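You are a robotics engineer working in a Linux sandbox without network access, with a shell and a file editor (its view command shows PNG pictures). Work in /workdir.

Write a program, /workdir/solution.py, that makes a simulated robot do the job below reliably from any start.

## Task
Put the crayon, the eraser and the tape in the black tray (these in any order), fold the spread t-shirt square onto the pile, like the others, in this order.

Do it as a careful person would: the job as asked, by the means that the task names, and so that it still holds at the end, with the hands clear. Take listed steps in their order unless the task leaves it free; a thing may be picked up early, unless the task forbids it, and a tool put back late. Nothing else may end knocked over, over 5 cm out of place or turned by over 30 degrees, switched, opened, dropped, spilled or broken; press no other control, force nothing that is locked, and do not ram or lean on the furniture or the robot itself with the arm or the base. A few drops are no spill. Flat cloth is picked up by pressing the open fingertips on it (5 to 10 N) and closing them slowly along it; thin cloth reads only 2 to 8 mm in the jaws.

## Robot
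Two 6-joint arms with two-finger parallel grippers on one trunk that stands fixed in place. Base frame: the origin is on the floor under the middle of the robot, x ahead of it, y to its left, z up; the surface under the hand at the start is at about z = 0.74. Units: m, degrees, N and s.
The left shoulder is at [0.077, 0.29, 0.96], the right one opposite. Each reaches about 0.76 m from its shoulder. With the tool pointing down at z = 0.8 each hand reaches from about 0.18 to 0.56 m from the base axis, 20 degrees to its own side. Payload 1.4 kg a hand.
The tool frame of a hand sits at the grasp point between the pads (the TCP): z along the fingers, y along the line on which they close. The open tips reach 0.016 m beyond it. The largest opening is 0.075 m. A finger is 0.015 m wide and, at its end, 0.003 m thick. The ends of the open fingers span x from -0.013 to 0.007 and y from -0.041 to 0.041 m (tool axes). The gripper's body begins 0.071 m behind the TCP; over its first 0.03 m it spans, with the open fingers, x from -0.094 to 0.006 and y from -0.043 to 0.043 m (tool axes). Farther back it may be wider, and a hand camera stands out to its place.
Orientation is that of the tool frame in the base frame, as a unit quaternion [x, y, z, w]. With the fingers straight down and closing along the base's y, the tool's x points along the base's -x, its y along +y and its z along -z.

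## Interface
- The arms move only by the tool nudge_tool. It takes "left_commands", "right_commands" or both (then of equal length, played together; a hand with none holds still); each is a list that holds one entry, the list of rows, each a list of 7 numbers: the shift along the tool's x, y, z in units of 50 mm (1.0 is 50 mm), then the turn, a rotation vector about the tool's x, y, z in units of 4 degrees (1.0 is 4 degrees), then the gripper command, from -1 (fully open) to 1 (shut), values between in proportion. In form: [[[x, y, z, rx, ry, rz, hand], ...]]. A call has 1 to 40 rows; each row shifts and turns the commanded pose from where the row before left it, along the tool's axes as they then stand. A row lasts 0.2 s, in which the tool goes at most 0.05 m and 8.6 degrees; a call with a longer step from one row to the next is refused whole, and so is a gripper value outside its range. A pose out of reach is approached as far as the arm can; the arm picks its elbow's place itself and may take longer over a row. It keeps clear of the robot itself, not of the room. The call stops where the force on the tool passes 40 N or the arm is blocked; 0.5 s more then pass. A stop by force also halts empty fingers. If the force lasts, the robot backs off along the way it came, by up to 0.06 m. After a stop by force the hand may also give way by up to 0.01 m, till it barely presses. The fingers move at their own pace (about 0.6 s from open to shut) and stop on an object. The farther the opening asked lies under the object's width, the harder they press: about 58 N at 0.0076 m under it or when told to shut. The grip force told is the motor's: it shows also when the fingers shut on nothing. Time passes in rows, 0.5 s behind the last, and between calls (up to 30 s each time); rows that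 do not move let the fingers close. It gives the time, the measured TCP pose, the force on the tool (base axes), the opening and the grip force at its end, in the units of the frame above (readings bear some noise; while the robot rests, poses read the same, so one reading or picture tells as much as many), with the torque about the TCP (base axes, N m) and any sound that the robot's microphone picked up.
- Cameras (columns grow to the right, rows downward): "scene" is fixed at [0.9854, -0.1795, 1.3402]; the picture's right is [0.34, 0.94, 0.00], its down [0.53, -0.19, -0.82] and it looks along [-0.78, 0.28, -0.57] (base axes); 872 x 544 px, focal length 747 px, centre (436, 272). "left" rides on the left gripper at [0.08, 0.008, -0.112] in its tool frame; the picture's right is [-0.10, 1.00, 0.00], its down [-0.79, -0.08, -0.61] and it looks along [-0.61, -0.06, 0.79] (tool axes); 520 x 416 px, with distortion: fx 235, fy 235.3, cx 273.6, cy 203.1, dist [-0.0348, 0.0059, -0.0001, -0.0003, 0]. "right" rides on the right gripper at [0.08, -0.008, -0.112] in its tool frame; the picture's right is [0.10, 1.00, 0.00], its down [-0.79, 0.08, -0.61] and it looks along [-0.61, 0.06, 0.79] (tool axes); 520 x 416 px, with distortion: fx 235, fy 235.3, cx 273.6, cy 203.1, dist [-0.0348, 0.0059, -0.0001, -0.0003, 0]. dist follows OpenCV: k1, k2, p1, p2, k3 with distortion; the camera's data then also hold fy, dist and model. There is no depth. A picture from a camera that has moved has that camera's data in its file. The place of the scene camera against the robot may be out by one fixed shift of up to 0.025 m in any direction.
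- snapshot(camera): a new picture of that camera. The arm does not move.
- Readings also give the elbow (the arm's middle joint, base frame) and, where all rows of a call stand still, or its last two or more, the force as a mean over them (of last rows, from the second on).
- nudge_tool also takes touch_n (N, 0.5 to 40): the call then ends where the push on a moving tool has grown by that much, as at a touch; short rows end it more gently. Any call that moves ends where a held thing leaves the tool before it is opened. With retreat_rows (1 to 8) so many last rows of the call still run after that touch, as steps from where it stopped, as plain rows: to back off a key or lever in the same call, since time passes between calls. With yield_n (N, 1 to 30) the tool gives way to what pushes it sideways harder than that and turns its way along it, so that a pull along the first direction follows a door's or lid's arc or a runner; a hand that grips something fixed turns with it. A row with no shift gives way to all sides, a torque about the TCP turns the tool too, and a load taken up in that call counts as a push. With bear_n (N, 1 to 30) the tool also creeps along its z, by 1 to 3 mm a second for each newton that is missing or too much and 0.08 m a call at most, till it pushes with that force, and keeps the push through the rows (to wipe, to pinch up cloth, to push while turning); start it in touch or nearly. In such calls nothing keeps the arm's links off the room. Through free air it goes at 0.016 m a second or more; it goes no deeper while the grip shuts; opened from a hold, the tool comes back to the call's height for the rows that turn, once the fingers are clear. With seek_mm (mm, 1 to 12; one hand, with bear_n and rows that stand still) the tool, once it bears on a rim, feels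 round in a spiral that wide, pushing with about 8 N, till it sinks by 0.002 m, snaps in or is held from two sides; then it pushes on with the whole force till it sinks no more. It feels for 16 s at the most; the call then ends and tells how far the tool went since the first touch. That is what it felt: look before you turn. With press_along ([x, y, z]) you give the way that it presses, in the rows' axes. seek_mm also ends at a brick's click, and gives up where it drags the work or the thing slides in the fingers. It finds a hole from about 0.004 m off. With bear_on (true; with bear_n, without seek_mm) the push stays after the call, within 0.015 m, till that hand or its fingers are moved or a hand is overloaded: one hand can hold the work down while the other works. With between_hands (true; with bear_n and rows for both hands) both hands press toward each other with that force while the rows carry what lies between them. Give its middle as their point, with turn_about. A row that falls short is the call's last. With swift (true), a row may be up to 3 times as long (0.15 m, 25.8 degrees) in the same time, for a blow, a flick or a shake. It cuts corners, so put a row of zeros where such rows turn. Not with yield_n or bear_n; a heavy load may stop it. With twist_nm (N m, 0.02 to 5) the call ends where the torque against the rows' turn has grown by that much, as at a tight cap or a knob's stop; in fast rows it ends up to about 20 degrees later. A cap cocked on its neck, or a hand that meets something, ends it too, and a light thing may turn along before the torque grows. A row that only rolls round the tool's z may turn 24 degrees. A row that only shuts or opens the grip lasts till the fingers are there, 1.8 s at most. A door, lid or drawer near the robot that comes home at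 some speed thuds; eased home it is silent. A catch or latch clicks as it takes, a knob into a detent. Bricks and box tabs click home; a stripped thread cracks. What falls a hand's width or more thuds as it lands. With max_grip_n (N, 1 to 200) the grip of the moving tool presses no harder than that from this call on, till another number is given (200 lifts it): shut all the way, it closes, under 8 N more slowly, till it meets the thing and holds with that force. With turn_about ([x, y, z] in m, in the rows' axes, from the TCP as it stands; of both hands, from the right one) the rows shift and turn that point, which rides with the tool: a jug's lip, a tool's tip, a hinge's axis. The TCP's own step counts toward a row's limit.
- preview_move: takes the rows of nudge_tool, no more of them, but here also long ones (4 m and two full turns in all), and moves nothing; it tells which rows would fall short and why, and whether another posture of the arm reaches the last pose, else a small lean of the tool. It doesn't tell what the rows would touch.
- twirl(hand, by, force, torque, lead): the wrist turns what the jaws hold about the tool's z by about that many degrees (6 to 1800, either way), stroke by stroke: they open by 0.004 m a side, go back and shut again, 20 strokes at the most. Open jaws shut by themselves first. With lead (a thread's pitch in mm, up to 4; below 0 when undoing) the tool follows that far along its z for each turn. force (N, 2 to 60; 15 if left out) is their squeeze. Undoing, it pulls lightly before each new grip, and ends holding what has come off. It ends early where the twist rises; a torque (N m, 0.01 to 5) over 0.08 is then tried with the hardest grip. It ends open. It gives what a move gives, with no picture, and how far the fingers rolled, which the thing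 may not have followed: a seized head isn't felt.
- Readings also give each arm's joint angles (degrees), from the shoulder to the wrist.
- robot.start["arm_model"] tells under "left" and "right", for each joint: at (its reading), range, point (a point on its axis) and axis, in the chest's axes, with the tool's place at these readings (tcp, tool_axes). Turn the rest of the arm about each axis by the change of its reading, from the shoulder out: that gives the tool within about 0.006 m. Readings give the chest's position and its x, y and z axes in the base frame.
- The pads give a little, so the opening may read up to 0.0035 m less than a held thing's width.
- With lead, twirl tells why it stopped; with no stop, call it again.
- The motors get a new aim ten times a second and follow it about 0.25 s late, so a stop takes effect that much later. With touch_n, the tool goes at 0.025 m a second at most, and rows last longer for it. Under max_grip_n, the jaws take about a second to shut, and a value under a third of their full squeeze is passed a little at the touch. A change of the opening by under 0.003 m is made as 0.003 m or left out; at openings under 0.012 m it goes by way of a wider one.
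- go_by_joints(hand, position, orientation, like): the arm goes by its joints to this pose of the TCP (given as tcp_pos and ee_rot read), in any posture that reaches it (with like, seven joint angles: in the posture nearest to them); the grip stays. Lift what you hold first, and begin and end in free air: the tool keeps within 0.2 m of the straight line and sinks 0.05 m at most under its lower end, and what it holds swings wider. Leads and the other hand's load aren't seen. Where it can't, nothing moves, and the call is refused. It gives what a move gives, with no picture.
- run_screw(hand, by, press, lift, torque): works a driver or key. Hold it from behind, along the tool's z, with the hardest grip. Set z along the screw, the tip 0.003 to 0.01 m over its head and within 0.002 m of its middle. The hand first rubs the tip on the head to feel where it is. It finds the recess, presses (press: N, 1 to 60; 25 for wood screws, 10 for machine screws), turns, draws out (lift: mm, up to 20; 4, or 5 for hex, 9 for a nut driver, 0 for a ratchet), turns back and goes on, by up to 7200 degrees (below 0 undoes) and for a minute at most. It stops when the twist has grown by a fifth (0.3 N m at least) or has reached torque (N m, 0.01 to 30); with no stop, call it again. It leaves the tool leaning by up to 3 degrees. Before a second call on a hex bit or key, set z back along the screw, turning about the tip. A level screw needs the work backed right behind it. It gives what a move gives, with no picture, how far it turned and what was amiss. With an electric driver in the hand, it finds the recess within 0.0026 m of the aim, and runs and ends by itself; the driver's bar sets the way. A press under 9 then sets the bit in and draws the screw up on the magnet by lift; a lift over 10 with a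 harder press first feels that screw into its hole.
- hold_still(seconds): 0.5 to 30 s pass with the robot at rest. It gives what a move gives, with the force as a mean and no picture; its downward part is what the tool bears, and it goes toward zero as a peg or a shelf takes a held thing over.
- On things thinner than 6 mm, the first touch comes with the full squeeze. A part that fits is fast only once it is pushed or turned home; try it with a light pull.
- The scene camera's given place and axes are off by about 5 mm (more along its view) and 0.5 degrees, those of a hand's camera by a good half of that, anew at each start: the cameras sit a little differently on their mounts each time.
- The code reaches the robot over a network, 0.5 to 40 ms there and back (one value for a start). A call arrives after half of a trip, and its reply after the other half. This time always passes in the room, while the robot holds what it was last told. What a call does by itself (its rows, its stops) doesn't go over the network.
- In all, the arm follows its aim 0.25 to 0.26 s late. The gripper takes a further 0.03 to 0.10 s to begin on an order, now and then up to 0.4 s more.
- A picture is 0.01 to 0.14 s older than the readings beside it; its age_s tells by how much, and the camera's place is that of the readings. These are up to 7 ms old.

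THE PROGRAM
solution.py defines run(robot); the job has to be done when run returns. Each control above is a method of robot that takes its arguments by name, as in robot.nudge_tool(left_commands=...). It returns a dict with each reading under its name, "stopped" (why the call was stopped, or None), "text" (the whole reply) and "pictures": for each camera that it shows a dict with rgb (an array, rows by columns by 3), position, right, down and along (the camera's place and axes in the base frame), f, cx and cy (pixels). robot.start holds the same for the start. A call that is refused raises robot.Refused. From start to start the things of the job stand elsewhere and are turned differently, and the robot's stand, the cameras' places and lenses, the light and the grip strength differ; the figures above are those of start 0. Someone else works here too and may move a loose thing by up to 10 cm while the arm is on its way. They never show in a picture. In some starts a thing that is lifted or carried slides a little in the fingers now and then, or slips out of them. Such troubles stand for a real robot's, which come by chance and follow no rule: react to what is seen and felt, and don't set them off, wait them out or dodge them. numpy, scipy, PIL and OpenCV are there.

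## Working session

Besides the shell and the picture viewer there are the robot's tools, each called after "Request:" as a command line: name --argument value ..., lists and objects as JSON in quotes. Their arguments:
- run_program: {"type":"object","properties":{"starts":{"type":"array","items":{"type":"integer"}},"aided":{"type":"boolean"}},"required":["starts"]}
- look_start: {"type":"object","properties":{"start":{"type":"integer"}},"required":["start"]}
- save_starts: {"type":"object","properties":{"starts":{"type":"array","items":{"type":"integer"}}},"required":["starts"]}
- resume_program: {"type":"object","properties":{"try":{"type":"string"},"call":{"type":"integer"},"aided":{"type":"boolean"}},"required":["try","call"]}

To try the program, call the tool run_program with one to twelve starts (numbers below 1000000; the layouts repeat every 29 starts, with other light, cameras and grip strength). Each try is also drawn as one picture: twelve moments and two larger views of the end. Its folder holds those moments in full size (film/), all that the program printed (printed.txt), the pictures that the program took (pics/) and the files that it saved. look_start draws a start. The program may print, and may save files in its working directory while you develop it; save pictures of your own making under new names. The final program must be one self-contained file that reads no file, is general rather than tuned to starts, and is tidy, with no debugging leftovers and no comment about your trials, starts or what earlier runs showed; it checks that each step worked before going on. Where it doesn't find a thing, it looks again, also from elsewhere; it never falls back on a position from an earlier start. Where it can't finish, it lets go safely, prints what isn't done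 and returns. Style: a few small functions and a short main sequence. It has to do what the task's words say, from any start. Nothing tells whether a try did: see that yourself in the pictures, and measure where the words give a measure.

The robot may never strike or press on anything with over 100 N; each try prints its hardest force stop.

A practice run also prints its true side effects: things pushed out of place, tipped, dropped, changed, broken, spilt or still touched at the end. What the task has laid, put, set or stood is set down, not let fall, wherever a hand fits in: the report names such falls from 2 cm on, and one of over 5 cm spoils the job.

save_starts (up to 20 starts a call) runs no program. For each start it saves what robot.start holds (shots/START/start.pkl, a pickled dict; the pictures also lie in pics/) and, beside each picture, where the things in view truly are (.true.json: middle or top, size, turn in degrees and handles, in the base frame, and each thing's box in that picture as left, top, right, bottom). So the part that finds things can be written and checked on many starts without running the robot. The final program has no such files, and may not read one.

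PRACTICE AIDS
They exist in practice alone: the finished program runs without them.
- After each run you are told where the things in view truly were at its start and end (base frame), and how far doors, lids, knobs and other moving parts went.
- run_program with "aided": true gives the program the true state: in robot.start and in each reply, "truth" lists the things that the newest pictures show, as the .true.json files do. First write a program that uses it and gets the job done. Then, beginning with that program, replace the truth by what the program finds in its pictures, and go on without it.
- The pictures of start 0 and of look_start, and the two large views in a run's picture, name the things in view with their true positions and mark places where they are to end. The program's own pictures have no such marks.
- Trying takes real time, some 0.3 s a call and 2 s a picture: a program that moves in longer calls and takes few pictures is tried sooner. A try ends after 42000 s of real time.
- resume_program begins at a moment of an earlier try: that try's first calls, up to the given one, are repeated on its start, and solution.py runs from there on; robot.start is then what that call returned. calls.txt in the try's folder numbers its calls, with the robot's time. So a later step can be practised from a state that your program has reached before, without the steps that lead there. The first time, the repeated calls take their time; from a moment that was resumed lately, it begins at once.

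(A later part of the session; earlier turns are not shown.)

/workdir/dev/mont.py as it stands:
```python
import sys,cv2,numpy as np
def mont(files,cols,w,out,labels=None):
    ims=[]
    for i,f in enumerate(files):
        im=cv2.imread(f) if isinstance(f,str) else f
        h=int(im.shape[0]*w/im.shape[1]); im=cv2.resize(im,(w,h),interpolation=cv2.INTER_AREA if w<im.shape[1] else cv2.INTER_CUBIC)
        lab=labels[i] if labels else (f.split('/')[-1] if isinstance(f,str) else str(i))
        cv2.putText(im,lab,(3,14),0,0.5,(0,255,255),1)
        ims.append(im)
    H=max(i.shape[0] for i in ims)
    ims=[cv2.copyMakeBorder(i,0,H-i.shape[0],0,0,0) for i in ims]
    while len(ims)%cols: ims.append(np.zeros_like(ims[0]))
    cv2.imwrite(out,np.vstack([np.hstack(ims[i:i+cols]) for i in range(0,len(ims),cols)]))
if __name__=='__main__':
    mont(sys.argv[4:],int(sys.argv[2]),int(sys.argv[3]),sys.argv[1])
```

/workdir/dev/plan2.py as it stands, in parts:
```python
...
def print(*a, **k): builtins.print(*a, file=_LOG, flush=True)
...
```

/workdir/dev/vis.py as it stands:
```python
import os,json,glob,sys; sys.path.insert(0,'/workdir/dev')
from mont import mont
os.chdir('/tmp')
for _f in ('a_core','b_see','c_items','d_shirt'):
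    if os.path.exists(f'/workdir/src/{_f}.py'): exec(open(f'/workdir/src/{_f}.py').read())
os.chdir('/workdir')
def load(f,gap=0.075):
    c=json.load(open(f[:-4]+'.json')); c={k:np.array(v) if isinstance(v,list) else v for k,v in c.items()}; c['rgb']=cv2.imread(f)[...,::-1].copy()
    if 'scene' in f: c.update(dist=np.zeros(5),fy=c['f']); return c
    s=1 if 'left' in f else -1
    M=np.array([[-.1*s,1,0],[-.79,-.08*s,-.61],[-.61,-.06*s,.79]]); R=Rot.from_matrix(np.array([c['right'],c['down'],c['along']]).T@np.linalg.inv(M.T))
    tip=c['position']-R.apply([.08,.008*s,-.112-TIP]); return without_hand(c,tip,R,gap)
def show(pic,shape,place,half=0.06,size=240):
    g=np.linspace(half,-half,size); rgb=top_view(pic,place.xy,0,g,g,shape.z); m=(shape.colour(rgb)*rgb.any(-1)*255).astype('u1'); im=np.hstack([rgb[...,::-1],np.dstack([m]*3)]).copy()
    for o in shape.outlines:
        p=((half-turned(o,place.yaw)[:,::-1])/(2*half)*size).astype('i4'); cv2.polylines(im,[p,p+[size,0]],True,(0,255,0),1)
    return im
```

```bash
cd /workdir; cat src/b_see.py
```

```text
# ---------------------------------------------------------------- seeing

CELL = 0.002
Shape = namedtuple("Shape", "outlines z height band colour")
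Place = namedtuple("Place", "xy yaw score")


def project(picture, points):
    """Pixel columns and rows of points in the base frame; -1 where they lie out of view."""
    rays = points - picture["position"]
    depth = np.maximum(rays @ picture["along"], 1e-3)
    x, y = rays @ picture["right"] / depth, rays @ picture["down"] / depth
    r2 = np.minimum(x * x + y * y, 4)
    scale = 1 + picture["dist"][0] * r2 + picture["dist"][1] * r2 * r2
    u, v = picture["f"] * x * scale + picture["cx"], picture["fy"] * y * scale + picture["cy"]
    return np.where(r2 < 4, u, -1).astype("f4"), np.where(r2 < 4, v, -1).astype("f4")


def without_hand(picture, tip, turn, gap):
    rgb = np.maximum(cv2.GaussianBlur(picture["rgb"], (0, 0), 0.8), 1)
    sections = ((0.007, (-0.015, 0.01), (-0.003, 0.007)), (-0.074, (-0.06, 0.012), (-0.004, 0.036)))
    finger = np.array([(x, gap / 2 + y, z) for z, xs, ys in sections for x in xs for y in ys])
    body = np.array([(0.014, y, z) for y in (-0.06, 0.06) for z in (-0.07, -0.085)])
    for part in (finger, finger * [1, -1, 1], body):
        pixels = np.column_stack(project(picture, tip + turn.apply(part))).astype(int)
        cv2.fillConvexPoly(rgb, cv2.convexHull(pixels), 0)
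    rgb[pixels[:, 1].min() + 30:] = 0
    return dict(picture, rgb=rgb)


def top_view(picture, middle, yaw, along, across, z):
    """The picture's colours on a level grid: its rows go along the yaw's heading, its columns to the left of it."""
    xy = middle + turned(np.stack(np.meshgrid(along, across, indexing="ij"), -1), yaw)
    points = np.dstack([xy, np.full(xy.shape[:2], z)])
    return cv2.remap(picture["rgb"], *project(picture, points), cv2.INTER_NEAREST)


def tinted(red_over_green, green_over_blue):
    """A test for the colours whose two log ratios lie within these bounds."""
    def test(rgb):
        r, g, b = np.moveaxis(np.log(rgb + 3.0), -1, 0)
        return ((red_over_green[0] < r - g) & (r - g < red_over_green[1])
                & (green_over_blue[0] < g - b) & (g - b < green_over_blue[1]))
    return test


def dark(rgb):
    light = rgb.sum(-1, dtype=float) + 1
    plain = np.percentile(light[light > 1], 70) if (light > 1).any() else 1
    return np.clip((np.log(plain / light) - 0.3) / 0.4, 0, 1)


def yellow_and_cream(rgb):
    narrow_and_bright = cv2.morphologyEx(rgb[..., 0], cv2.MORPH_TOPHAT, np.ones((17, 17))) > 20
    cream = tinted((-0.1, 0.17), (0.06, 3))(rgb) & narrow_and_bright
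    return np.maximum(0.65 * cream, tinted((-0.1, 0.36), (0.85, 3))(rgb))


def box(length, width, middle=(0, 0)):
    return np.array([[1, 1], [1, -1], [-1, -1], [-1, 1]]) * [length / 2, width / 2] + middle


def mirrored(half):
    return np.vstack([half, np.multiply(half, [1, -1])[::-1]])


def fit(picture, shape, near, radius, yaws, window=None, seen=0.7):
    """The place within radius of near where the shape's colour best fills its outline and ends there.

    Only the outline within window of the shape's origin counts, and that share of it has to be in view.
    """
    smear = shape.height * (near - picture["position"][:2]) / (picture["position"][2] - shape.z)
    size = np.linalg.norm(np.vstack(shape.outlines), axis=1).max() + np.linalg.norm(smear) / 2 + shape.band
    half = int((window or size) / CELL) + 1
    offsets = np.arange(-int(radius / CELL), int(radius / CELL) + 1) * CELL
    axis = np.arange(-half - len(offsets) // 2, half + len(offsets) // 2 + 1) * CELL
    rgb = top_view(picture, near, 0, axis, axis, shape.z)
    visible = rgb.any(-1).astype("f4")
    colour = shape.colour(rgb).astype("f4") * visible
    brush = cv2.getStructuringElement(cv2.MORPH_ELLIPSE, (2 * round(shape.band / CELL) + 1,) * 2)
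    best = Place(near, 0, 0)
    for yaw in yaws:
        inside = np.zeros((2 * half + 1,) * 2, "u1")
        for outline in shape.outlines:
            for offset in np.linspace(-smear / 2, smear / 2, 5):
                corners = 16 * ((turned(outline, yaw) + offset)[:, ::-1] / CELL + half)
                cv2.fillPoly(inside, [corners.round().astype("i4")], 1, shift=4)
        score = -0.02 * np.hypot(offsets[:, None], offsets) / radius
        for sign, band in ((1, inside - cv2.erode(inside, brush)), (-1, cv2.dilate(inside, brush) - inside)):
            cover, filled = (cv2.matchTemplate(image, band.astype("f4"), cv2.TM_CCORR) for image in (visible, colour))
            score += np.where(cover > seen * band.sum(), sign * filled / np.maximum(cover, 1), -1)
        row, column = np.unravel_index(score.argmax(), score.shape)
        if score[row, column] > best.score:
            best = Place(near + offsets[[row, column]], float(yaw), score[row, column])
    return best
```

```bash
cd /workdir; cat src/c_items.py
```

```text
# ---------------------------------------------------------------- the small things

Item = namedtuple("Item", "shape yaws length width slot")
Grasp = namedtuple("Grasp", "yaw pitch back")
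RING = np.array([0.0235 * heading(deg) for deg in range(0, 360, 15)])
ITEMS = {
    "tape": Item(Shape([RING], TABLE + 0.01, 0.019, 0.008, tinted((0.6, 3), (-0.4, 0.36))),
                 [0], 0.047, 0.047, (-0.04, 0.008)),
    "eraser": Item(Shape([box(0.044, 0.023)], TABLE + 0.009, 0.014, 0.01, tinted((0.22, 0.66), (-0.3, 0.17))),
                   range(0, 180, 5), 0.045, 0.024, (0.03, 0.018)),
    "crayon": Item(Shape([box(0.075, 0.016)], TABLE + 0.009, 0.014, 0.008, yellow_and_cream),
                   range(0, 180, 5), 0.075, 0.016, (0.024, -0.022)),
}
TRAY = Shape([box(0.16, 0.11)], TABLE + 0.016, 0.022, 0.016, dark)
TRAY_INSIDE = np.array([0.075, 0.05])
CARRY = TABLE + 0.054                         # the fingertips' height with a thing just clear of the tray's rim
LOOKOUTS = np.array([(0.4, 0.15), (0.56, 0.18), (0.26, 0.12), (0.45, 0), (0.45, 0.33), (0.72, 0.12), (0.3, -0.08)])


def search(arms, hand, name, shape, yaws, lookouts, least, distance=0.22, **options):
    """Looks at one spot after another till the hand's camera shows the thing clearly."""
    for xy in lookouts:
        arms.move({hand: facing(hand, at(xy, TABLE), distance)})
        picture = arms.look(hand)
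        place = fit(picture, shape, xy, 0.2, yaws, **options)
        place = fit(picture, shape, place.xy, 0.02, yaws, **options)
        note("search", name, xy, place)  # DEV
        if place.score > least:
            return place
    raise Failed(f"the {name} was not found")


def slot_in(tray, item):
    yaw = wrapped(tray.yaw, 180)
    return tray.xy + turned(item.slot, yaw), yaw


def lies_in(tray, item, place):
    outline = turned(np.vstack(item.shape.outlines), place.yaw) + place.xy
    return bool((np.abs(turned(outline - tray.xy, -tray.yaw)) < TRAY_INSIDE + 0.005).all())


def clutter(picture, xy, yaw, gap):
    """The share of the ground under the open fingers that is not bare table."""
    across = np.outer([-1, 1], gap / 2 + np.arange(0, 0.012, CELL)).ravel()
    rgb = top_view(picture, xy, yaw, np.arange(-0.012, 0.013, CELL), across, TABLE + 0.004)
    return 1 - tinted((-1, 0.15), (-1, 0.25))(rgb).mean()


def plan_grasp(picture, item, place, tray):
    """The most upright grasp that also reaches the thing's slot in the tray, or None."""
    slot, slot_yaw = slot_in(tray, item)
    outward = angle_of(place.xy - SHOULDER["left"])
    plans = []
    for yaw in place.yaw + np.arange(0, 360, 15 if len(item.yaws) == 1 else 180):
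        cost = abs(wrapped(yaw - outward)) / 6 + 100 * clutter(picture, place.xy, yaw, item.width + 0.02)
        for back in {0, max(0, (item.length - item.width) / 2 - 0.004)}:
            for pitch in sorted(range(-30, 44, 2), key=abs):
                outline = tool(yaw, pitch).apply([(0.08, 0, -0.156), (0, 0.08, -0.1), (0, -0.08, -0.1)])
                if place.xy[0] + outline[:, 0].min() > BEAM + 0.02 and all(
                        reachable("left", at(xy - (back - 0.004) * heading(deg), z), tool(deg, pitch))[0]
                        for xy, deg in ((place.xy, yaw), (slot, slot_yaw)) for z in (TABLE + 0.008, CARRY)):
                    plans.append((cost + abs(pitch) + 3 * max(0, pitch - 30) + 600 * back, Grasp(yaw, pitch, back)))
                    break
    return min(plans)[1] if plans else None


def rake(arms, xy, tray):
    """Puts the shut fingertips on a thing that cannot be gripped where it lies, and slides it to easier reach."""
    way = heading(angle_of(LOOKOUTS[0] - xy))
    camera_aside = 45 * np.sign(tray.xy[1] - xy[1]) * (xy[0] > tray.xy[0])
    while (turn := leaned("left", at(xy, TABLE + 0.012), tool(camera_aside), most=38)) is None:
        xy = xy + 0.005 * way
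    arms.move({"left": (at(xy, TABLE + 0.04), turn, 0)})
    arms.lower("left", TABLE + 0.016)
    arms.shift(["left"], at(0.07 * way, 0), step=0.008, bear_n=3, press_along=turn.inv().apply(-UP).tolist())
    arms.move({"left": (arms.tip("left") + 0.05 * UP, turn)})


def pick_up(arms, item, place, tray):
    """Closes in on the thing by the hand's camera and lifts it. Gives the grasp, or None if the hand is empty."""
    gap, grasp = min(OPEN, item.width + 0.024), None
    pose = facing("left", at(place.xy, TABLE + 0.008), 0.11)
    for _ in range(4):
        arms.move({"left": pose})
        picture = arms.look("left")
        last, place = place, fit(picture, item.shape, place.xy, 0.06, item.yaws)
        if place.score < 0.3:
            return None
        aimed, grasp = grasp, plan_grasp(picture, item, place, tray)
        note("close", place, grasp)  # DEV
        if grasp is None:
            return rake(arms, place.xy, tray)
        tip, turn = place.xy - grasp.back * heading(grasp.yaw), tool(grasp.yaw, grasp.pitch)
        if aimed and np.linalg.norm(place.xy - last.xy) < 0.012 and abs(wrapped(grasp.yaw - aimed.yaw)) < 20:
            break
        pose = at(tip, TABLE + 0.012) - 0.032 * turn.apply(UP), turn, OPEN
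    arms.move({"left": (at(tip, TABLE + 0.036), turn, gap)})
    if np.linalg.norm(arms.tip("left")[:2] - tip) > 0.012:
        return rake(arms, place.xy, tray)
    if arms.lower("left", TABLE + 0.009) < 0.008:
        arms.jaws(["left"], 0, max_grip_n=15)
    if abs(arms.opening("left") - item.width) > 0.007:
        arms.jaws(["left"], gap)
    arms.move({"left": (at(tip, CARRY), turn)}, step=0.025)
    return grasp if abs(arms.opening("left") - item.width) <= 0.007 else None


def set_down(arms, item, tray, grasp):
    """Carries the thing low to the tray, takes a last look at the rim, lowers it till it stands and lets go."""
    def carry(xy, yaw):
        arms.move({"left": (at(xy, CARRY), tool(yaw, grasp.pitch))}, step=0.03)
        return arms.opening("left") > item.width - 0.007

    for _ in range(3):
        yaw = wrapped(tray.yaw, 180)
        if not carry(tray.xy - 0.045 * heading(yaw), yaw):
            break
        picture, last = arms.look("left"), tray
        fits = (fit(picture, TRAY, tray.xy, 0.12, tray.yaw + np.arange(-turn, turn + 1, 2), seen=0.4) for turn in (4, 30))
        tray = next((place for place in fits if place.score > 0.55), last)
        note("tray", tray)  # DEV
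        if np.linalg.norm(tray.xy - last.xy) < 0.02:
            slot, yaw = slot_in(tray, item)
            if not carry(slot - grasp.back * heading(yaw), yaw) or arms.lower("left", TABLE + 0.009) < 0.014:
                break
    if arms.opening("left") > item.width - 0.007:
        arms.lower("left", TABLE + 0.009)
    arms.jaws(["left"], item.width + 0.008)
    arms.shift(["left"], 0.06 * UP, step=0.02)


def find_tray(arms, lookouts):
    """The tray's place, taken from right above it, and the picture that shows it."""
    for _ in range(3):
        tray = search(arms, "left", "tray", TRAY, range(0, 180, 4), lookouts, 0.58)
        arms.move({"left": facing("left", at(tray.xy, TABLE), 0.2, wrapped(tray.yaw, 180) / 2)})
        picture = arms.look("left")
        tray = fit(picture, TRAY, tray.xy, 0.06, range(0, 180, 2))
        note("over tray", tray)  # DEV
        if tray.score > 0.58:
            return tray, picture
    raise Failed("the tray was not found")


def fill_tray(arms):
    """Fetches things till one look at the tray shows all three inside."""
    lookouts = LOOKOUTS
    for _ in range(10):
        tray, picture = find_tray(arms, lookouts)
        lookouts = [tray.xy, *LOOKOUTS]
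        places = {name: fit(picture, item.shape, tray.xy, 0.08, item.yaws, seen=0.5) for name, item in ITEMS.items()}
        missing = [name for name, place in places.items()
                   if place.score < 0.3 or not lies_in(tray, ITEMS[name], place)]
        note("in tray", places, missing)  # DEV
        if not missing:
            return tray
        item = ITEMS[missing[0]]
        place = search(arms, "left", missing[0], item.shape, item.yaws, LOOKOUTS, 0.4, seen=0.85)
        grasp = pick_up(arms, item, place, tray)
        if grasp:
            set_down(arms, item, tray, grasp)
    raise Failed(" and ".join(missing) + " could not be put in the tray")
```

```bash
cd /workdir; cat src/d_shirt.py; cat src/y_dev.py src/z_all.py
```

```text
# ---------------------------------------------------------------- the t-shirt

CLOTH = tinted((0.36, 1), (0.36, 2))
SHIRT = mirrored([(0, 0.182), (0.296, 0.182), (0.285, 0.222), (0.387, 0.275), (0.463, 0.151), (0.492, 0.069),
                  (0.505, 0.06), (0.484, 0.02)])                 # up from the hem, and to the left of the middle
NECK = SHIRT[7] * [1, 0]
HEM_GRIP = np.array([0.025, 0.097])           # on the left fold line
SPAN = 0.427                                  # from there to the grip at the shoulder
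WAIST = 0.243                                 # from the hem to the cross fold
ROLLS, PINCH_ROLLS = (-38, 20), (-30, 8)
INSET = 0.02                                  # from the strip's edges to the grips on that fold
PILE_SIZE = np.array([0.244, 0.215])
PILE_TOP = TABLE + 0.041
PILE = Shape([mirrored([(-0.118, 0.09), (0.03, 0.105), (0.107, 0.1)])], PILE_TOP - 0.005, 0, 0.015, CLOTH)
SIDE = {"left": 1, "right": -1}
# Paths of the hands: (to the left of their end point, above the table, left hand's roll) and (ahead, above the pile).
ZIGZAG = [(-0.04, 0.385, -50), (-0.05, 0.355, -50), (-0.12, 0.28, -50), (-0.175, 0.2, -60), (-0.153, 0.168, -50),
          (-0.095, 0.105, -45), (-0.055, 0.052, -30), (-0.033, 0.03, -30), (0, 0.019, -30)]
DRAPE = [(0.225, 0.275), (0.205, 0.225), (0.11, 0.13), (0.035, 0.05), (0, 0.02)]


def flat(outline, height=0.004):
    return Shape([outline], TABLE + height, 0, 0.02, CLOTH)


def home_in(arms, hand, name, shape, place, pose, window=None):
    """Hovers at pose(place) and corrects the place by the hand's camera till the two agree."""
    for _ in range(4):
        arms.move({hand: pose(place)})
        last, place = place, fit(arms.look(hand), shape, place.xy, 0.08, place.yaw + np.arange(-10, 11), window, 0.3)
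        note("home in", name, last, place)  # DEV
        if place.score > 0.45 and np.linalg.norm(place.xy - last.xy) < 0.025:
            return place
    raise Failed(f"the {name} was not found")


def pinch(arms, hand, xy, turn, gap, thickness):
    """Presses the open fingertips on the cloth and closes them along it till they hold a fold that thick.

    Gives by how much the arm's readings overstate the fingertips' height.
    """
    for force in (6, 8, 10):
        arms.move({hand: (at(xy, TABLE + 0.03), turn, gap)}, {hand: (at(xy, TABLE + 0.003), turn)}, step=0.015)
        tip, turn = arms.aim[hand]
        arms.play({hand: [(tip, turn, gap)] * 4 + [(tip, turn, 0)]}, max_grip_n=40, bear_n=force,
                  press_along=turn.inv().apply(-UP).tolist())
        if (thickness if force < 10 else 0.001) < arms.opening(hand) < 0.016:
            return arms.tip(hand)[2] - (TABLE + 0.007)
        gap = min(OPEN, gap + 0.01)
        arms.jaws([hand], gap)
    raise Failed("the t-shirt could not be pinched up")


def carry_cloth(arms, keys, step):
    if not arms.move(*keys, step=step) or min(arms.opening(hand) for hand in keys[0]) < 0.001:
        raise Failed("the t-shirt was lost on the way")


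def let_go(arms, hands):
    arms.jaws(hands, min(OPEN, 0.025 + max(arms.opening(hand) for hand in hands)))
    arms.move({hand: (arms.aim[hand][0] - 0.04 * arms.aim[hand][1].apply(UP) + 0.03 * UP, arms.aim[hand][1])
               for hand in hands}, step=0.03)


def outreach(tip, yaw):
    """The right hand's pose, pitched forward as far as it needs, and high enough for its camera to clear the table."""
    for pitch in range(20, 72):
        turn = tool(yaw + 14, pitch)
        tip = at(tip, max(tip[2], TABLE + 0.032 - turn.apply([0.08, 0, -0.124])[2]))
        if reachable("right", tip - 0.005 * UP, turn)[0]:
            break
    return tip, turn


def grip_side(arms):
    """Pinches the hem and, once the shirt is drawn into reach, the shoulder. Gives where the hem's grip lay."""
    shape = flat(SHIRT - HEM_GRIP)
    lookouts = np.array([(0.24, 0), (0.24, 0.15), (0.24, -0.12), (0.36, 0)])
    hem = search(arms, "left", "t-shirt", shape, range(-30, 31, 3), lookouts, 0.6, window=0.2, seen=0.4)
    hem = home_in(arms, "left", "hem", shape, hem,
                  lambda place: (np.maximum(at(place.xy, TABLE + 0.06), (BEAM + 0.11, -1, 0)), tool(place.yaw)), 0.13)
    offsets = {"left": pinch(arms, "left", hem.xy, tool(hem.yaw), 0.033, 0.001)}
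    drawn = np.array([0.208, max(-0.125, hem.xy[1] + 0.3 * max(0, hem.xy[0] - 0.21)), TABLE + 0.048])
    carry_cloth(arms, [{"left": (drawn, tool(0, -12, -22))}], 0.03)
    held = arms.tip("left")[:2]
    truth(arms, 'pulled')  # DEV
    lookouts = held + turned(NECK - HEM_GRIP + [(0, 0), (0, -0.06), (0, 0.06)], hem.yaw)
    neck = search(arms, "right", "collar", flat(SHIRT - NECK), hem.yaw + np.arange(-16, 17, 2), lookouts, 0.6,
                  distance=0.06, window=0.12, seen=0.4)
    xy = held + (SPAN - 0.008) * heading(angle_of(neck.xy + HEM_GRIP[1] * heading(neck.yaw + 90) - held))
    offsets["right"] = pinch(arms, "right", xy, outreach(at(xy, TABLE), hem.yaw)[1], 0.033, 0.001)
    note("offsets", offsets)  # DEV
    return hem.xy, offsets


def fold_sides(arms, start, yaw, offsets):
    """Hangs the shirt from its left fold line and lays it down in a zigzag, so that both sides come to lie under."""
    keys = []
    for aside, height, roll in ZIGZAG:
        hem, rise = start + aside * heading(yaw + 90), min(1, height / 0.15)
        left = at(hem, TABLE + height + offsets["left"] - 0.012 * rise)
        right = at(hem + SPAN * heading(yaw), TABLE + height + offsets["right"] * (1 + 0.7 * rise))
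        keys.append({"left": (left, tool(yaw, -12, roll)), "right": outreach(right, yaw)})
    for part, step in ((keys[:1], 0.035), (keys[1:4], 0.03), (keys[4:], 0.03)):
        carry_cloth(arms, part, step)
    let_go(arms, BOTH)


def push_pile(arms, shape, pile, goal, clear, lean):
    """Slides the pile sideways with the right hand's fingertips just off the table. Gives its place before and after."""
    way, places = np.sign(goal[1] - pile.xy[1]), []

    def behind(place, gap=clear, z=shape.z + 0.055):
        yaw = np.clip(place.yaw, -4, 4)
        xy = place.xy - way * (PILE_SIZE[1] / 2 + 0.007 + gap) * heading(yaw + 90)
        return at(xy, z), tool(yaw - 92 * way, lean), OPEN

    for gap in clear + np.array([0, 0.005, 0.01, 0.015]):
        felt, pile = pile, home_in(arms, "right", "pile", shape, pile, behind)
        places.append(pile)
        if way * (goal[1] - pile.xy[1]) < 0.025:
            if abs(felt.xy[1] - pile.xy[1]) < 0.025 and not felt.score:
                pile.xy[1] = felt.xy[1]
            return places[0], pile
        arms.move({"right": behind(pile, gap)}, {"right": behind(pile, gap, TABLE + 0.045)}, step=0.02)
        arms.lower("right", TABLE - 0.005)
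        z, end = arms.tip("right")[2] + 0.011, Place(goal - [0.006, 0], 0, 0)
        if z < TABLE + 0.034:
            stroke = behind(pile, gap, z), behind(pile, 0, z), behind(end, -0.012, z), behind(end, 0.015, z)
            arms.move(*({"right": pose} for pose in stroke), step=0.02)
            pile = end._replace(xy=arms.tip("right")[:2] + [0.006, way * (PILE_SIZE[1] / 2 + 0.022)])
        arms.shift(["right"], 0.07 * UP)
    raise Failed("the pile could not be slid")


def fold_hands(middle, yaw, span, z, pitch, rolls=None):
    """Both hands on a fold line across the strip, their jaws closing along the strip."""
    return {hand: (at(middle + SIDE[hand] * span / 2 * heading(yaw + 90), z), tool(yaw, pitch, roll, 90))
            for hand, roll in zip(BOTH, rolls or ROLLS)}


def least_pitch(middle, yaw, span, z):
    for pitch in range(0, 85, 2):
        if all(reachable(hand, *pose)[0] for hand, pose in fold_hands(middle, yaw, span, z, pitch).items()):
            break
    return pitch


def grip_waist(arms, middle, yaw):
    """Pinches all layers of the strip near both of its edges. Gives the grips' middle and distance."""
    hover = fold_hands(middle, yaw, 0.145, TABLE + 0.06, 0, PINCH_ROLLS)
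    arms.move({hand: (tip + 0.05 * UP, turn, OPEN) for hand, (tip, turn) in hover.items()}, hover)
    edges = []
    for hand in BOTH:
        near = middle + SIDE[hand] * 0.1 * heading(yaw + 90)
        edge = fit(arms.look(hand), flat(box(0.3, 0.1, (0, -0.05 * SIDE[hand])), 0.012), near, 0.04, [yaw], 0.05, 0.3)
        note("edge", hand, near, edge)  # DEV
        if edge.score < 0.5:
            raise Failed("the t-shirt's sides did not fold under")
        edges.append((edge.xy - middle) @ heading(yaw + 90))
    middle, span = middle + np.mean(edges) * heading(yaw + 90), (edges[0] - edges[1]) / 2 + HEM_GRIP[1] - 2 * INSET
    for hand, (tip, turn) in fold_hands(middle, yaw, span, TABLE, 0, PINCH_ROLLS).items():
        pinch(arms, hand, tip[:2], turn, 0.06, 0.004)
    return middle, span + 0.006


def fold_onto(arms, middle, yaw, span, pile):
    """Lifts the strip by its waist and drapes it over the pile from the far edge on, with the collar on top."""
    end = pile.xy - (PILE_SIZE[0] / 2 - 0.007) * heading(pile.yaw)
    end[0] = max(end[0], BEAM + 0.08)
    first = least_pitch(end + DRAPE[0][0] * heading(pile.yaw), pile.yaw, span, PILE_TOP + DRAPE[0][1])
    last = np.clip((end[0] - 0.232) * 700, 0, 35)
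    z = PILE_TOP + DRAPE[0][1]
    keys = [fold_hands(middle, yaw, span, TABLE + 0.05, 0, PINCH_ROLLS),
            fold_hands(middle, yaw, span, z, max(25, least_pitch(middle, yaw, span, z)))]
    keys += [fold_hands(end + ahead * heading(pile.yaw), pile.yaw, span, PILE_TOP + height,
                        np.interp(ahead, (0, DRAPE[1][0]), (last, first))) for ahead, height in DRAPE]
    for part, step in ((keys[:2], 0.035), (keys[2:3], 0.03), (keys[3:], 0.025)):
        carry_cloth(arms, part, step)
        truth(arms, 'drape')  # DEV
    let_go(arms, BOTH)


def is_neat(arms, pile):
    """Looks down on the pile: is all the cloth there one rectangle of the pile's size?"""
    arms.move({"right": facing("right", at(pile.xy, TABLE), 0.35)})
    axis = np.arange(-0.2, 0.2, CELL)
    rgb = top_view(arms.look("right"), pile.xy, pile.yaw, axis, axis, PILE_TOP + 0.012)
    outlines = cv2.findContours(CLOTH(rgb).astype("u1"), cv2.RETR_EXTERNAL, cv2.CHAIN_APPROX_SIMPLE)[0]
    if not outlines:
        return False
    cloth = max(outlines, key=cv2.contourArea)
    size = np.ptp(cloth[:, 0], axis=0)[::-1] * CELL
    note("neat", size, cv2.contourArea(cloth) * CELL ** 2 / size.prod(), cloth[:, 0].min(0)[::-1] * CELL - 0.2)  # DEV
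    return np.abs(size - PILE_SIZE).max() < 0.035 and cv2.contourArea(cloth) * CELL ** 2 > 0.75 * size.prod()


def fold_shirt(arms):
    """Folds the sides under, slides the pile into both arms' reach, folds the shirt onto it and slides it back."""
    hem, offsets = grip_side(arms)
    start = np.array([max(0.215, hem[0] - 0.04), min(0.075, hem[1] + 0.2)])
    yaw = np.degrees(np.arcsin((0.03 - start[1]) / SPAN))
    fold_sides(arms, start, yaw, offsets)
    arms.move({"left": (at(start, 0.95), tool(), OPEN)})
    lookouts = hem + np.array([(0.06, -0.41), (0.1, -0.5), (0.1, -0.3)])
    pile = search(arms, "right", "pile", PILE, range(-30, 31, 3), lookouts, 0.5, seen=0.5)
    truth(arms, 'strip')  # DEV
    home, pile = push_pile(arms, PILE, pile, np.array([pile.xy[0], -0.2 - PILE_SIZE[1] / 2]), 0.022, 4)
    truth(arms, 'pushed')  # DEV
    middle, span = grip_waist(arms, start + turned((WAIST - HEM_GRIP[0], -0.085), yaw), yaw)
    arms.look("left"), arms.look("right")  # DEV
    fold_onto(arms, middle, yaw, span, pile._replace(yaw=np.clip(pile.yaw, -4, 4) / 2))
    arms.move({"left": (at(start, 0.95), tool(), OPEN)})
    is_neat(arms, pile); truth(arms, 'laid')  # DEV
    pile = push_pile(arms, PILE._replace(z=PILE.z + 0.02), pile, home.xy, 0.04, -4)[1]
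    if not is_neat(arms, pile):
        raise Failed("it lies on the pile, but not square")
import time, builtins
np.set_printoptions(precision=4, suppress=True, linewidth=220, legacy='1.25')
_LOG = open('log.txt', 'w'); T0 = time.time()
def note(*a): builtins.print(*a, file=_LOG, flush=True)
def trace(arms, paths, options):
    n = arms.now
    text = ' | '.join(l for l in n['text'].split('\n') if not l.startswith(('t:', 'left_', 'right_', 'chest', 'left joints allow', 'right joints allow')))
    for h in paths:
        p, R = arms.pose(h); c, C = arms.aim[h]
        note(f" t={n['t']:.1f} {h[0]} n={len(paths[h])} tip={p} err={np.round((p-c)*1000,1)} F={n[h+'_ft_force']} op={n[h+'_opening']} gf={n[h+'_grip_force']} w={time.time()-T0:.0f}", ','.join(options))
    if text: note('   NOTE', text[:400])
def truth(arms, tag='', cam='scene'):
    r = arms.robot.snapshot(camera=cam)
    for t in r.get('truth', []):
        if t['name'] == 'orange t-shirt': note('   TRUTH', tag, 'shirt', {k: t[k] for k in ('corners', 'neck', 'top_z', 'own_corners') if k in t})
        elif 't-shirt' in t['name'] and t['centre'][2] > 0.76 and tag not in ('drape', 'pulled'): note('   TRUTH', tag, 'pile', t['centre'], t['yaw'])
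# ---------------------------------------------------------------- the job

PARKED = {"left": (np.array([0.33, 0.25, 0.97]), tool(), OPEN), "right": (np.array([0.33, -0.45, 0.97]), tool(-20), OPEN)}


def clear_hands(arms):
    """Lowers what the hands still hold, lets go of it and draws them up and back."""
    holding = [hand for hand in BOTH if arms.gap[hand] < arms.opening(hand) - 0.001]
    if holding:
        arms.move({hand: (at(arms.tip(hand), TABLE + 0.012), arms.aim[hand][1]) for hand in holding},
                  step=0.02, touch_n=12)
        let_go(arms, holding)
    arms.move({hand: (at(arms.tip(hand), PARKED[hand][0][2]), arms.aim[hand][1]) for hand in BOTH}, PARKED)


def run(robot):
    arms = Arms(robot)
    steps = [(fill_tray, "putting the crayon, the eraser and the tape in the tray"),
             (fold_shirt, "folding the t-shirt neatly onto the pile")]
    try:
        arms.move({"right": PARKED["right"]})
        while steps:
            steps[0][0](arms)
            steps.pop(0)
    except (Failed, robot.Refused) as trouble:
        print(f"Not done: {'; '.join(words for _, words in steps)} ({trouble})")
    clear_hands(arms)
    truth(arms, 'end')  # DEV
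```

```bash
cd /workdir; ls runs | tail -5; ls runs/019_* | head -20; cat dev/pile.py; cat dev/end.py; cat dev/var.py dev/ids.py | cut -c1-200; cat dev/lg.sh
```

```text
019_start32
019_start33
019_start6
019_start7
019_start9
runs/019_start2:
calls.txt
film
film.png
log.txt
pics
printed.txt
solution.py

runs/019_start22:
calls.txt
film
film.png
log.txt
pics
printed.txt
solution.py

runs/019_start23:
calls.txt
import re,ast,sys,glob,numpy as np
for run in sys.argv[1:]:
  for d in sorted(glob.glob(f'/workdir/runs/{run}_start*'),key=lambda d:int(d.split('start')[1])):
    tips={};P={};est=[];out='';dr=None;last=None;strokes=[]
    for l in open(d+'/log.txt'):
        m=re.match(r" t=\S+ (\w) n=(\d+) tip=\[(.*?)\]",l)
        if m:
            tips[m[1]]=np.array(m[3].split(),float)
            if m[1]=='r' and int(m[2])>5 and tips['r'][2]<.775 and 'touch' not in l and 'strip' in P and last and 'touch' in last: strokes.append(tips['r'])
            last=l
        m=re.match(r"home in pile .*Place\(xy=array\(\[(.*?)\]\), yaw=(.*?),",l)
        if m: est.append(np.r_[np.array(m[1].split(','),float),float(m[2])])
        m=re.match(r"   TRUTH (\w+) pile (\[.*\]) (.*)",l)
        if m and m[1] not in P: P[m[1]]=np.r_[ast.literal_eval(m[2])[:2],float(m[3])+90]; P[m[1]+'n']=len(est)
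        if 'TRUTH drape' in l: dr=dict(tips)
        if 'TRUTH laid shirt' in l: laid=ast.literal_eval(l[l.index('{'):])
    if 'laid' not in P or 'end' not in P or 'strip' not in P or 'pushed' not in P: print(d[-2:],list(P)); continue
    f=lambda v:'(%3.0f,%3.0f,%2.0f)'%(v[0]*1000,v[1]*1000,v[2]); C=np.array(laid['corners']); C=C[np.argsort(C[:,0])]; hx=(dr['l'][0]+dr['r'][0])/2
    print(d.split('start')[1],'est err home',f(est[0]-P['strip']),'pushed',f(est[P['pushedn']-1]-P['pushed']),'laid',f(est[P['laidn']]-P['laid']),'end',f(est[-1]-P['end']),'| moved out',f(P['pushed']-P['strip']),'back',f(P['end']-P['laid']),'| tip-pile',[((s-np.r_[P[k][:2],0])[:2]*1000).round().tolist() for s,k in zip(strokes,('pushed','end'))],'near-hand %.0f neck-hand %.0f'%((C[:2,0].mean()-hx)*1000,(laid['neck'][0]-hx)*1000))
# end.py RUN : top views of the last right-hand picture of each start, with the true pile box
exec(open('/workdir/dev/vis.py').read())
import re,ast
ims=[];lab=[]
for d in sorted(glob.glob(f'runs/{sys.argv[1]}_start*'),key=lambda d:int(d.split('start')[1])):
    L=open(d+'/log.txt').read(); m=re.findall(r"TRUTH laid shirt (.*)",L); p=re.findall(r"TRUTH (?:laid|pushed) pile (\[.*\]) (.*)",L)
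    if not m or not p: continue
    t=ast.literal_eval(m[-1]); c=np.array(ast.literal_eval(p[-1][0]))[:2]; yaw=float(p[-1][1])+90
    rel=lambda q:(turned(np.array(q)[...,:2]-c,-yaw)*1000).round().astype(int)
    C=rel(t['corners']); C=C[np.argsort(C[:,0])]; C=np.vstack([C[:2][np.argsort(-C[:2,1])],C[2:][np.argsort(-C[2:,1])]])
    print(d.split('start')[1],'nearL,nearR,farL,farR',C.tolist(),'neck',rel(t['neck']).tolist(),'own',rel(t['own_corners']).tolist(),'top',t['top_z'])
    f=sorted(glob.glob(d+'/pics/*right.png'))[-1]; pic=load(f); q=fit(pic,PILE._replace(z=.797),pic['position'][:2]+[.12,0],.1,[0],None,.3)
    g=np.linspace(.17,-.17,340); im=top_view(pic,q.xy,0,g,g,.797)[...,::-1].copy()
    cv2.polylines(im,[((.17-box(.244,.215)[:,::-1])*1000).astype('i4')],True,(0,255,0),1); ims.append(im); lab.append(d.split('start')[1])
mont(ims,min(6,len(ims)),320,'dev/m1.png',lab)
VAR = {2: (.012, 0), 3: (.012, 1), 6: (.012, 0), 7: (.012, 1), 9: (.03, 0), 23: (.03, 1), 25: (.03, 0), 26: (.03, 1), 28: (.042, 0), 22: (.042, 1), 32: (.042, 0), 33: (.042, 1)}
_run = run
def run(robot):
    global INSET, ROLLS, PINCH_ROLLS
    p = robot.start['pictures']['scene']['position']; n = min(IDS, key=lambda k: np.linalg.norm(np.subtract(k, p))); n = IDS[n]
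    INSET, style = VAR.get(n, (.02, 0))
    if INSET > .04: PINCH_ROLLS = (-36, 16)
    if style: ROLLS = (-50, 32)
    note('VARIANT', n, INSET, style)
    _run(robot)
IDS = {(0.985, -0.179, 1.34): 0, (0.601, 0.437, 1.587): 1, (1.275, -0.018, 1.758): 2, (0.956, 0.253, 1.546): 3, (0.758, -0.378, 1.458): 4, (0.982, -0.307, 1.335): 5, (1.238, -0.257, 1.665): 6, (0.873,
#!/bin/bash
# lg.sh run start from_t to_t
awk -v a=$3 -v b=$4 '{ if (match($0,/^ t=[0-9.]+/)) t=substr($0,4,RLENGTH-3)+0; if (t>=a && t<=b) print }' /workdir/runs/$1_start$2/log.txt | sed "s/Place(xy=array//g; s/score=//g; s/yaw=//g; s/max_grip_n,bear_n,press_along/B/; s/ w=[0-9]*//; s/'own_corners.*'neck'/neck/; s/'name': //; s/  */ /g" | sed -E 's/([0-9]\.[0-9]{4})[0-9]+/\1/g' | cut -c1-${5:-200}
```

```bash
cd /workdir; cat > dev/touch.py <<'E'
import re,sys,glob,numpy as np
for run in sys.argv[1:]:
  for d in sorted(glob.glob(f'/workdir/runs/{run}_start*'),key=lambda d:int(d.split('start')[1])):
    out=[];prev=None;on=False
    for l in open(d+'/log.txt'):
        if 'TRUTH strip' in l: on=True
        m=re.match(r" t=\S+ r n=(\d+) tip=\[(.*?)\] err=\[(.*?)\]",l)
        if m and on:
            t=np.array(m[2].split(),float)
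            if prev is not None and 'touch' not in l:
                out.append('touch r=%.2f y=%.2f z=%.0f -> end r=%.2f z=%.0f'%(np.linalg.norm(prev[:2]-[.06,-.3]),prev[1],(prev[2]-.74)*1000,np.linalg.norm(t[:2]-[.06,-.3]),(t[2]-.74)*1000))
            prev=t if 'touch' in l else None
    print(d[-7:],' | '.join(out))
E
python3 dev/touch.py 018 019; cat dev/vis.py
```

```text
start30 touch r=0.42 y=-0.62 z=7 -> end r=0.29 z=16 | touch r=0.29 y=-0.15 z=5 -> end r=0.29 z=11
start31 touch r=0.46 y=-0.63 z=8 -> end r=0.35 z=19 | touch r=0.33 y=-0.16 z=4 -> end r=0.32 z=13
start32 touch r=0.41 y=-0.54 z=6 -> end r=0.36 z=14 | touch r=0.36 y=-0.14 z=9 -> end r=0.33 z=18
start36 touch r=0.49 y=-0.69 z=12 -> end r=0.31 z=19 | touch r=0.32 y=-0.12 z=4 -> end r=0.30 z=10
start37 touch r=0.48 y=-0.62 z=6 -> end r=0.38 z=18 | touch r=0.38 y=-0.16 z=6 -> end r=0.38 z=14
start41 touch r=0.54 y=-0.73 z=16 -> end r=0.35 z=26 | touch r=0.40 y=-0.16 z=3 -> end r=0.39 z=12
start44 touch r=0.37 y=-0.54 z=7 -> end r=0.31 z=17 | touch r=0.32 y=-0.12 z=7 -> end r=0.29 z=15
start45 touch r=0.50 y=-0.68 z=7 -> end r=0.35 z=17 | touch r=0.36 y=-0.15 z=4 -> end r=0.35 z=11
start47 
start51 
start56 touch r=0.46 y=-0.58 z=7 -> end r=0.40 z=16 | touch r=0.39 y=-0.15 z=4 -> end r=0.37 z=14
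start57 touch r=0.48 y=-0.66 z=7 -> end r=0.35 z=19 | touch r=0.33 y=-0.16 z=5 -> end r=0.34 z=13
_start2 touch r=0.46 y=-0.64 z=8 -> end r=0.34 z=18
_start3 touch r=0.40 y=-0.54 z=5 -> end r=0.35 z=15 | touch r=0.34 y=-0.15 z=9 -> end r=0.32 z=18
_start6 touch r=0.43 y=-0.62 z=8 -> end r=0.30 z=18 | touch r=0.33 y=-0.14 z=4 -> end r=0.28 z=17 | touch r=0.28 y=-0.29 z=2 -> end r=0.27 z=11
_start7 touch r=0.48 y=-0.69 z=12 -> end r=0.31 z=21 | touch r=0.31 y=-0.13 z=3 -> end r=0.30 z=11
_start9 touch r=0.53 y=-0.67 z=10 -> end r=0.38 z=18
start22 touch r=0.53 y=-0.72 z=14 -> end r=0.33 z=25 | touch r=0.37 y=-0.48 z=5 -> end r=0.33 z=14
start23 touch r=0.43 y=-0.63 z=7 -> end r=0.30 z=16 | touch r=0.29 y=-0.15 z=5 -> end r=0.28 z=14
start25 touch r=0.43 y=-0.61 z=6 -> end r=0.32 z=15 | touch r=0.33 y=-0.18 z=7 -> end r=0.29 z=15
start26 touch r=0.36 y=-0.53 z=6 -> end r=0.30 z=17 | touch r=0.32 y=-0.15 z=5 -> end r=0.27 z=15
start28 touch r=0.48 y=-0.66 z=7 -> end r=0.33 z=17 | touch r=0.33 y=-0.17 z=5 -> end r=0.33 z=14
start32 touch r=0.41 y=-0.54 z=5 -> end r=0.35 z=16 | touch r=0.39 y=-0.09 z=9 -> end r=0.32 z=17
start33 touch r=0.42 y=-0.58 z=6 -> end r=0.34 z=16 | touch r=0.34 y=-0.16 z=6 -> end r=0.30 z=14
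import os,json,glob,sys; sys.path.insert(0,'/workdir/dev')
from mont import mont
os.chdir('/tmp')
for _f in ('a_core','b_see','c_items','d_shirt'):
    if os.path.exists(f'/workdir/src/{_f}.py'): exec(open(f'/workdir/src/{_f}.py').read())
os.chdir('/workdir')
def load(f,gap=0.075):
    c=json.load(open(f[:-4]+'.json')); c={k:np.array(v) if isinstance(v,list) else v for k,v in c.items()}; c['rgb']=cv2.imread(f)[...,::-1].copy()
    if 'scene' in f: c.update(dist=np.zeros(5),fy=c['f']); return c
    s=1 if 'left' in f else -1
    M=np.array([[-.1*s,1,0],[-.79,-.08*s,-.61],[-.61,-.06*s,.79]]); R=Rot.from_matrix(np.array([c['right'],c['down'],c['along']]).T@np.linalg.inv(M.T))
    tip=c['position']-R.apply([.08,.008*s,-.112-TIP]); return without_hand(c,tip,R,gap)
def show(pic,shape,place,half=0.06,size=240):
    g=np.linspace(half,-half,size); rgb=top_view(pic,place.xy,0,g,g,shape.z); m=(shape.colour(rgb)*rgb.any(-1)*255).astype('u1'); im=np.hstack([rgb[...,::-1],np.dstack([m]*3)]).copy()
    for o in shape.outlines:
        p=((half-turned(o,place.yaw)[:,::-1])/(2*half)*size).astype('i4'); cv2.polylines(im,[p,p+[size,0]],True,(0,255,0),1)
    return im
```

```bash
cd /workdir; python3 - <<'E'
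import json,glob
for s in (18,):
    for f in glob.glob(f'shots/{s}/pics/*scene*.true.json'):
        t=json.load(open(f))
        for x in (t if isinstance(t,list) else t.get('things',t)): print(x['name'],x.get('centre'),x.get('yaw'),x.get('size'))
E
ls shots/18/pics
```

```text
crayon [0.716, 0.148, 0.748] -14.0 [0.075, 0.016, 0.016]
black tray None -113.0 [0.1, 0.15]
eraser [0.419, 0.084, 0.748] -135.0 [0.045, 0.024, 0.016]
tape [0.527, 0.08, 0.749] -84.0 [0.047, 0.047, 0.019]
orange t-shirt [0.554, -0.17, 0.742] None None
tray [0.516, 0.253, 0.754] -113.0 [0.11, 0.16, 0.028]
000_left.json
000_left.png
000_left.true.json
000_right.json
000_right.png
000_right.true.json
000_scene.json
000_scene.png
000_scene.true.json
```

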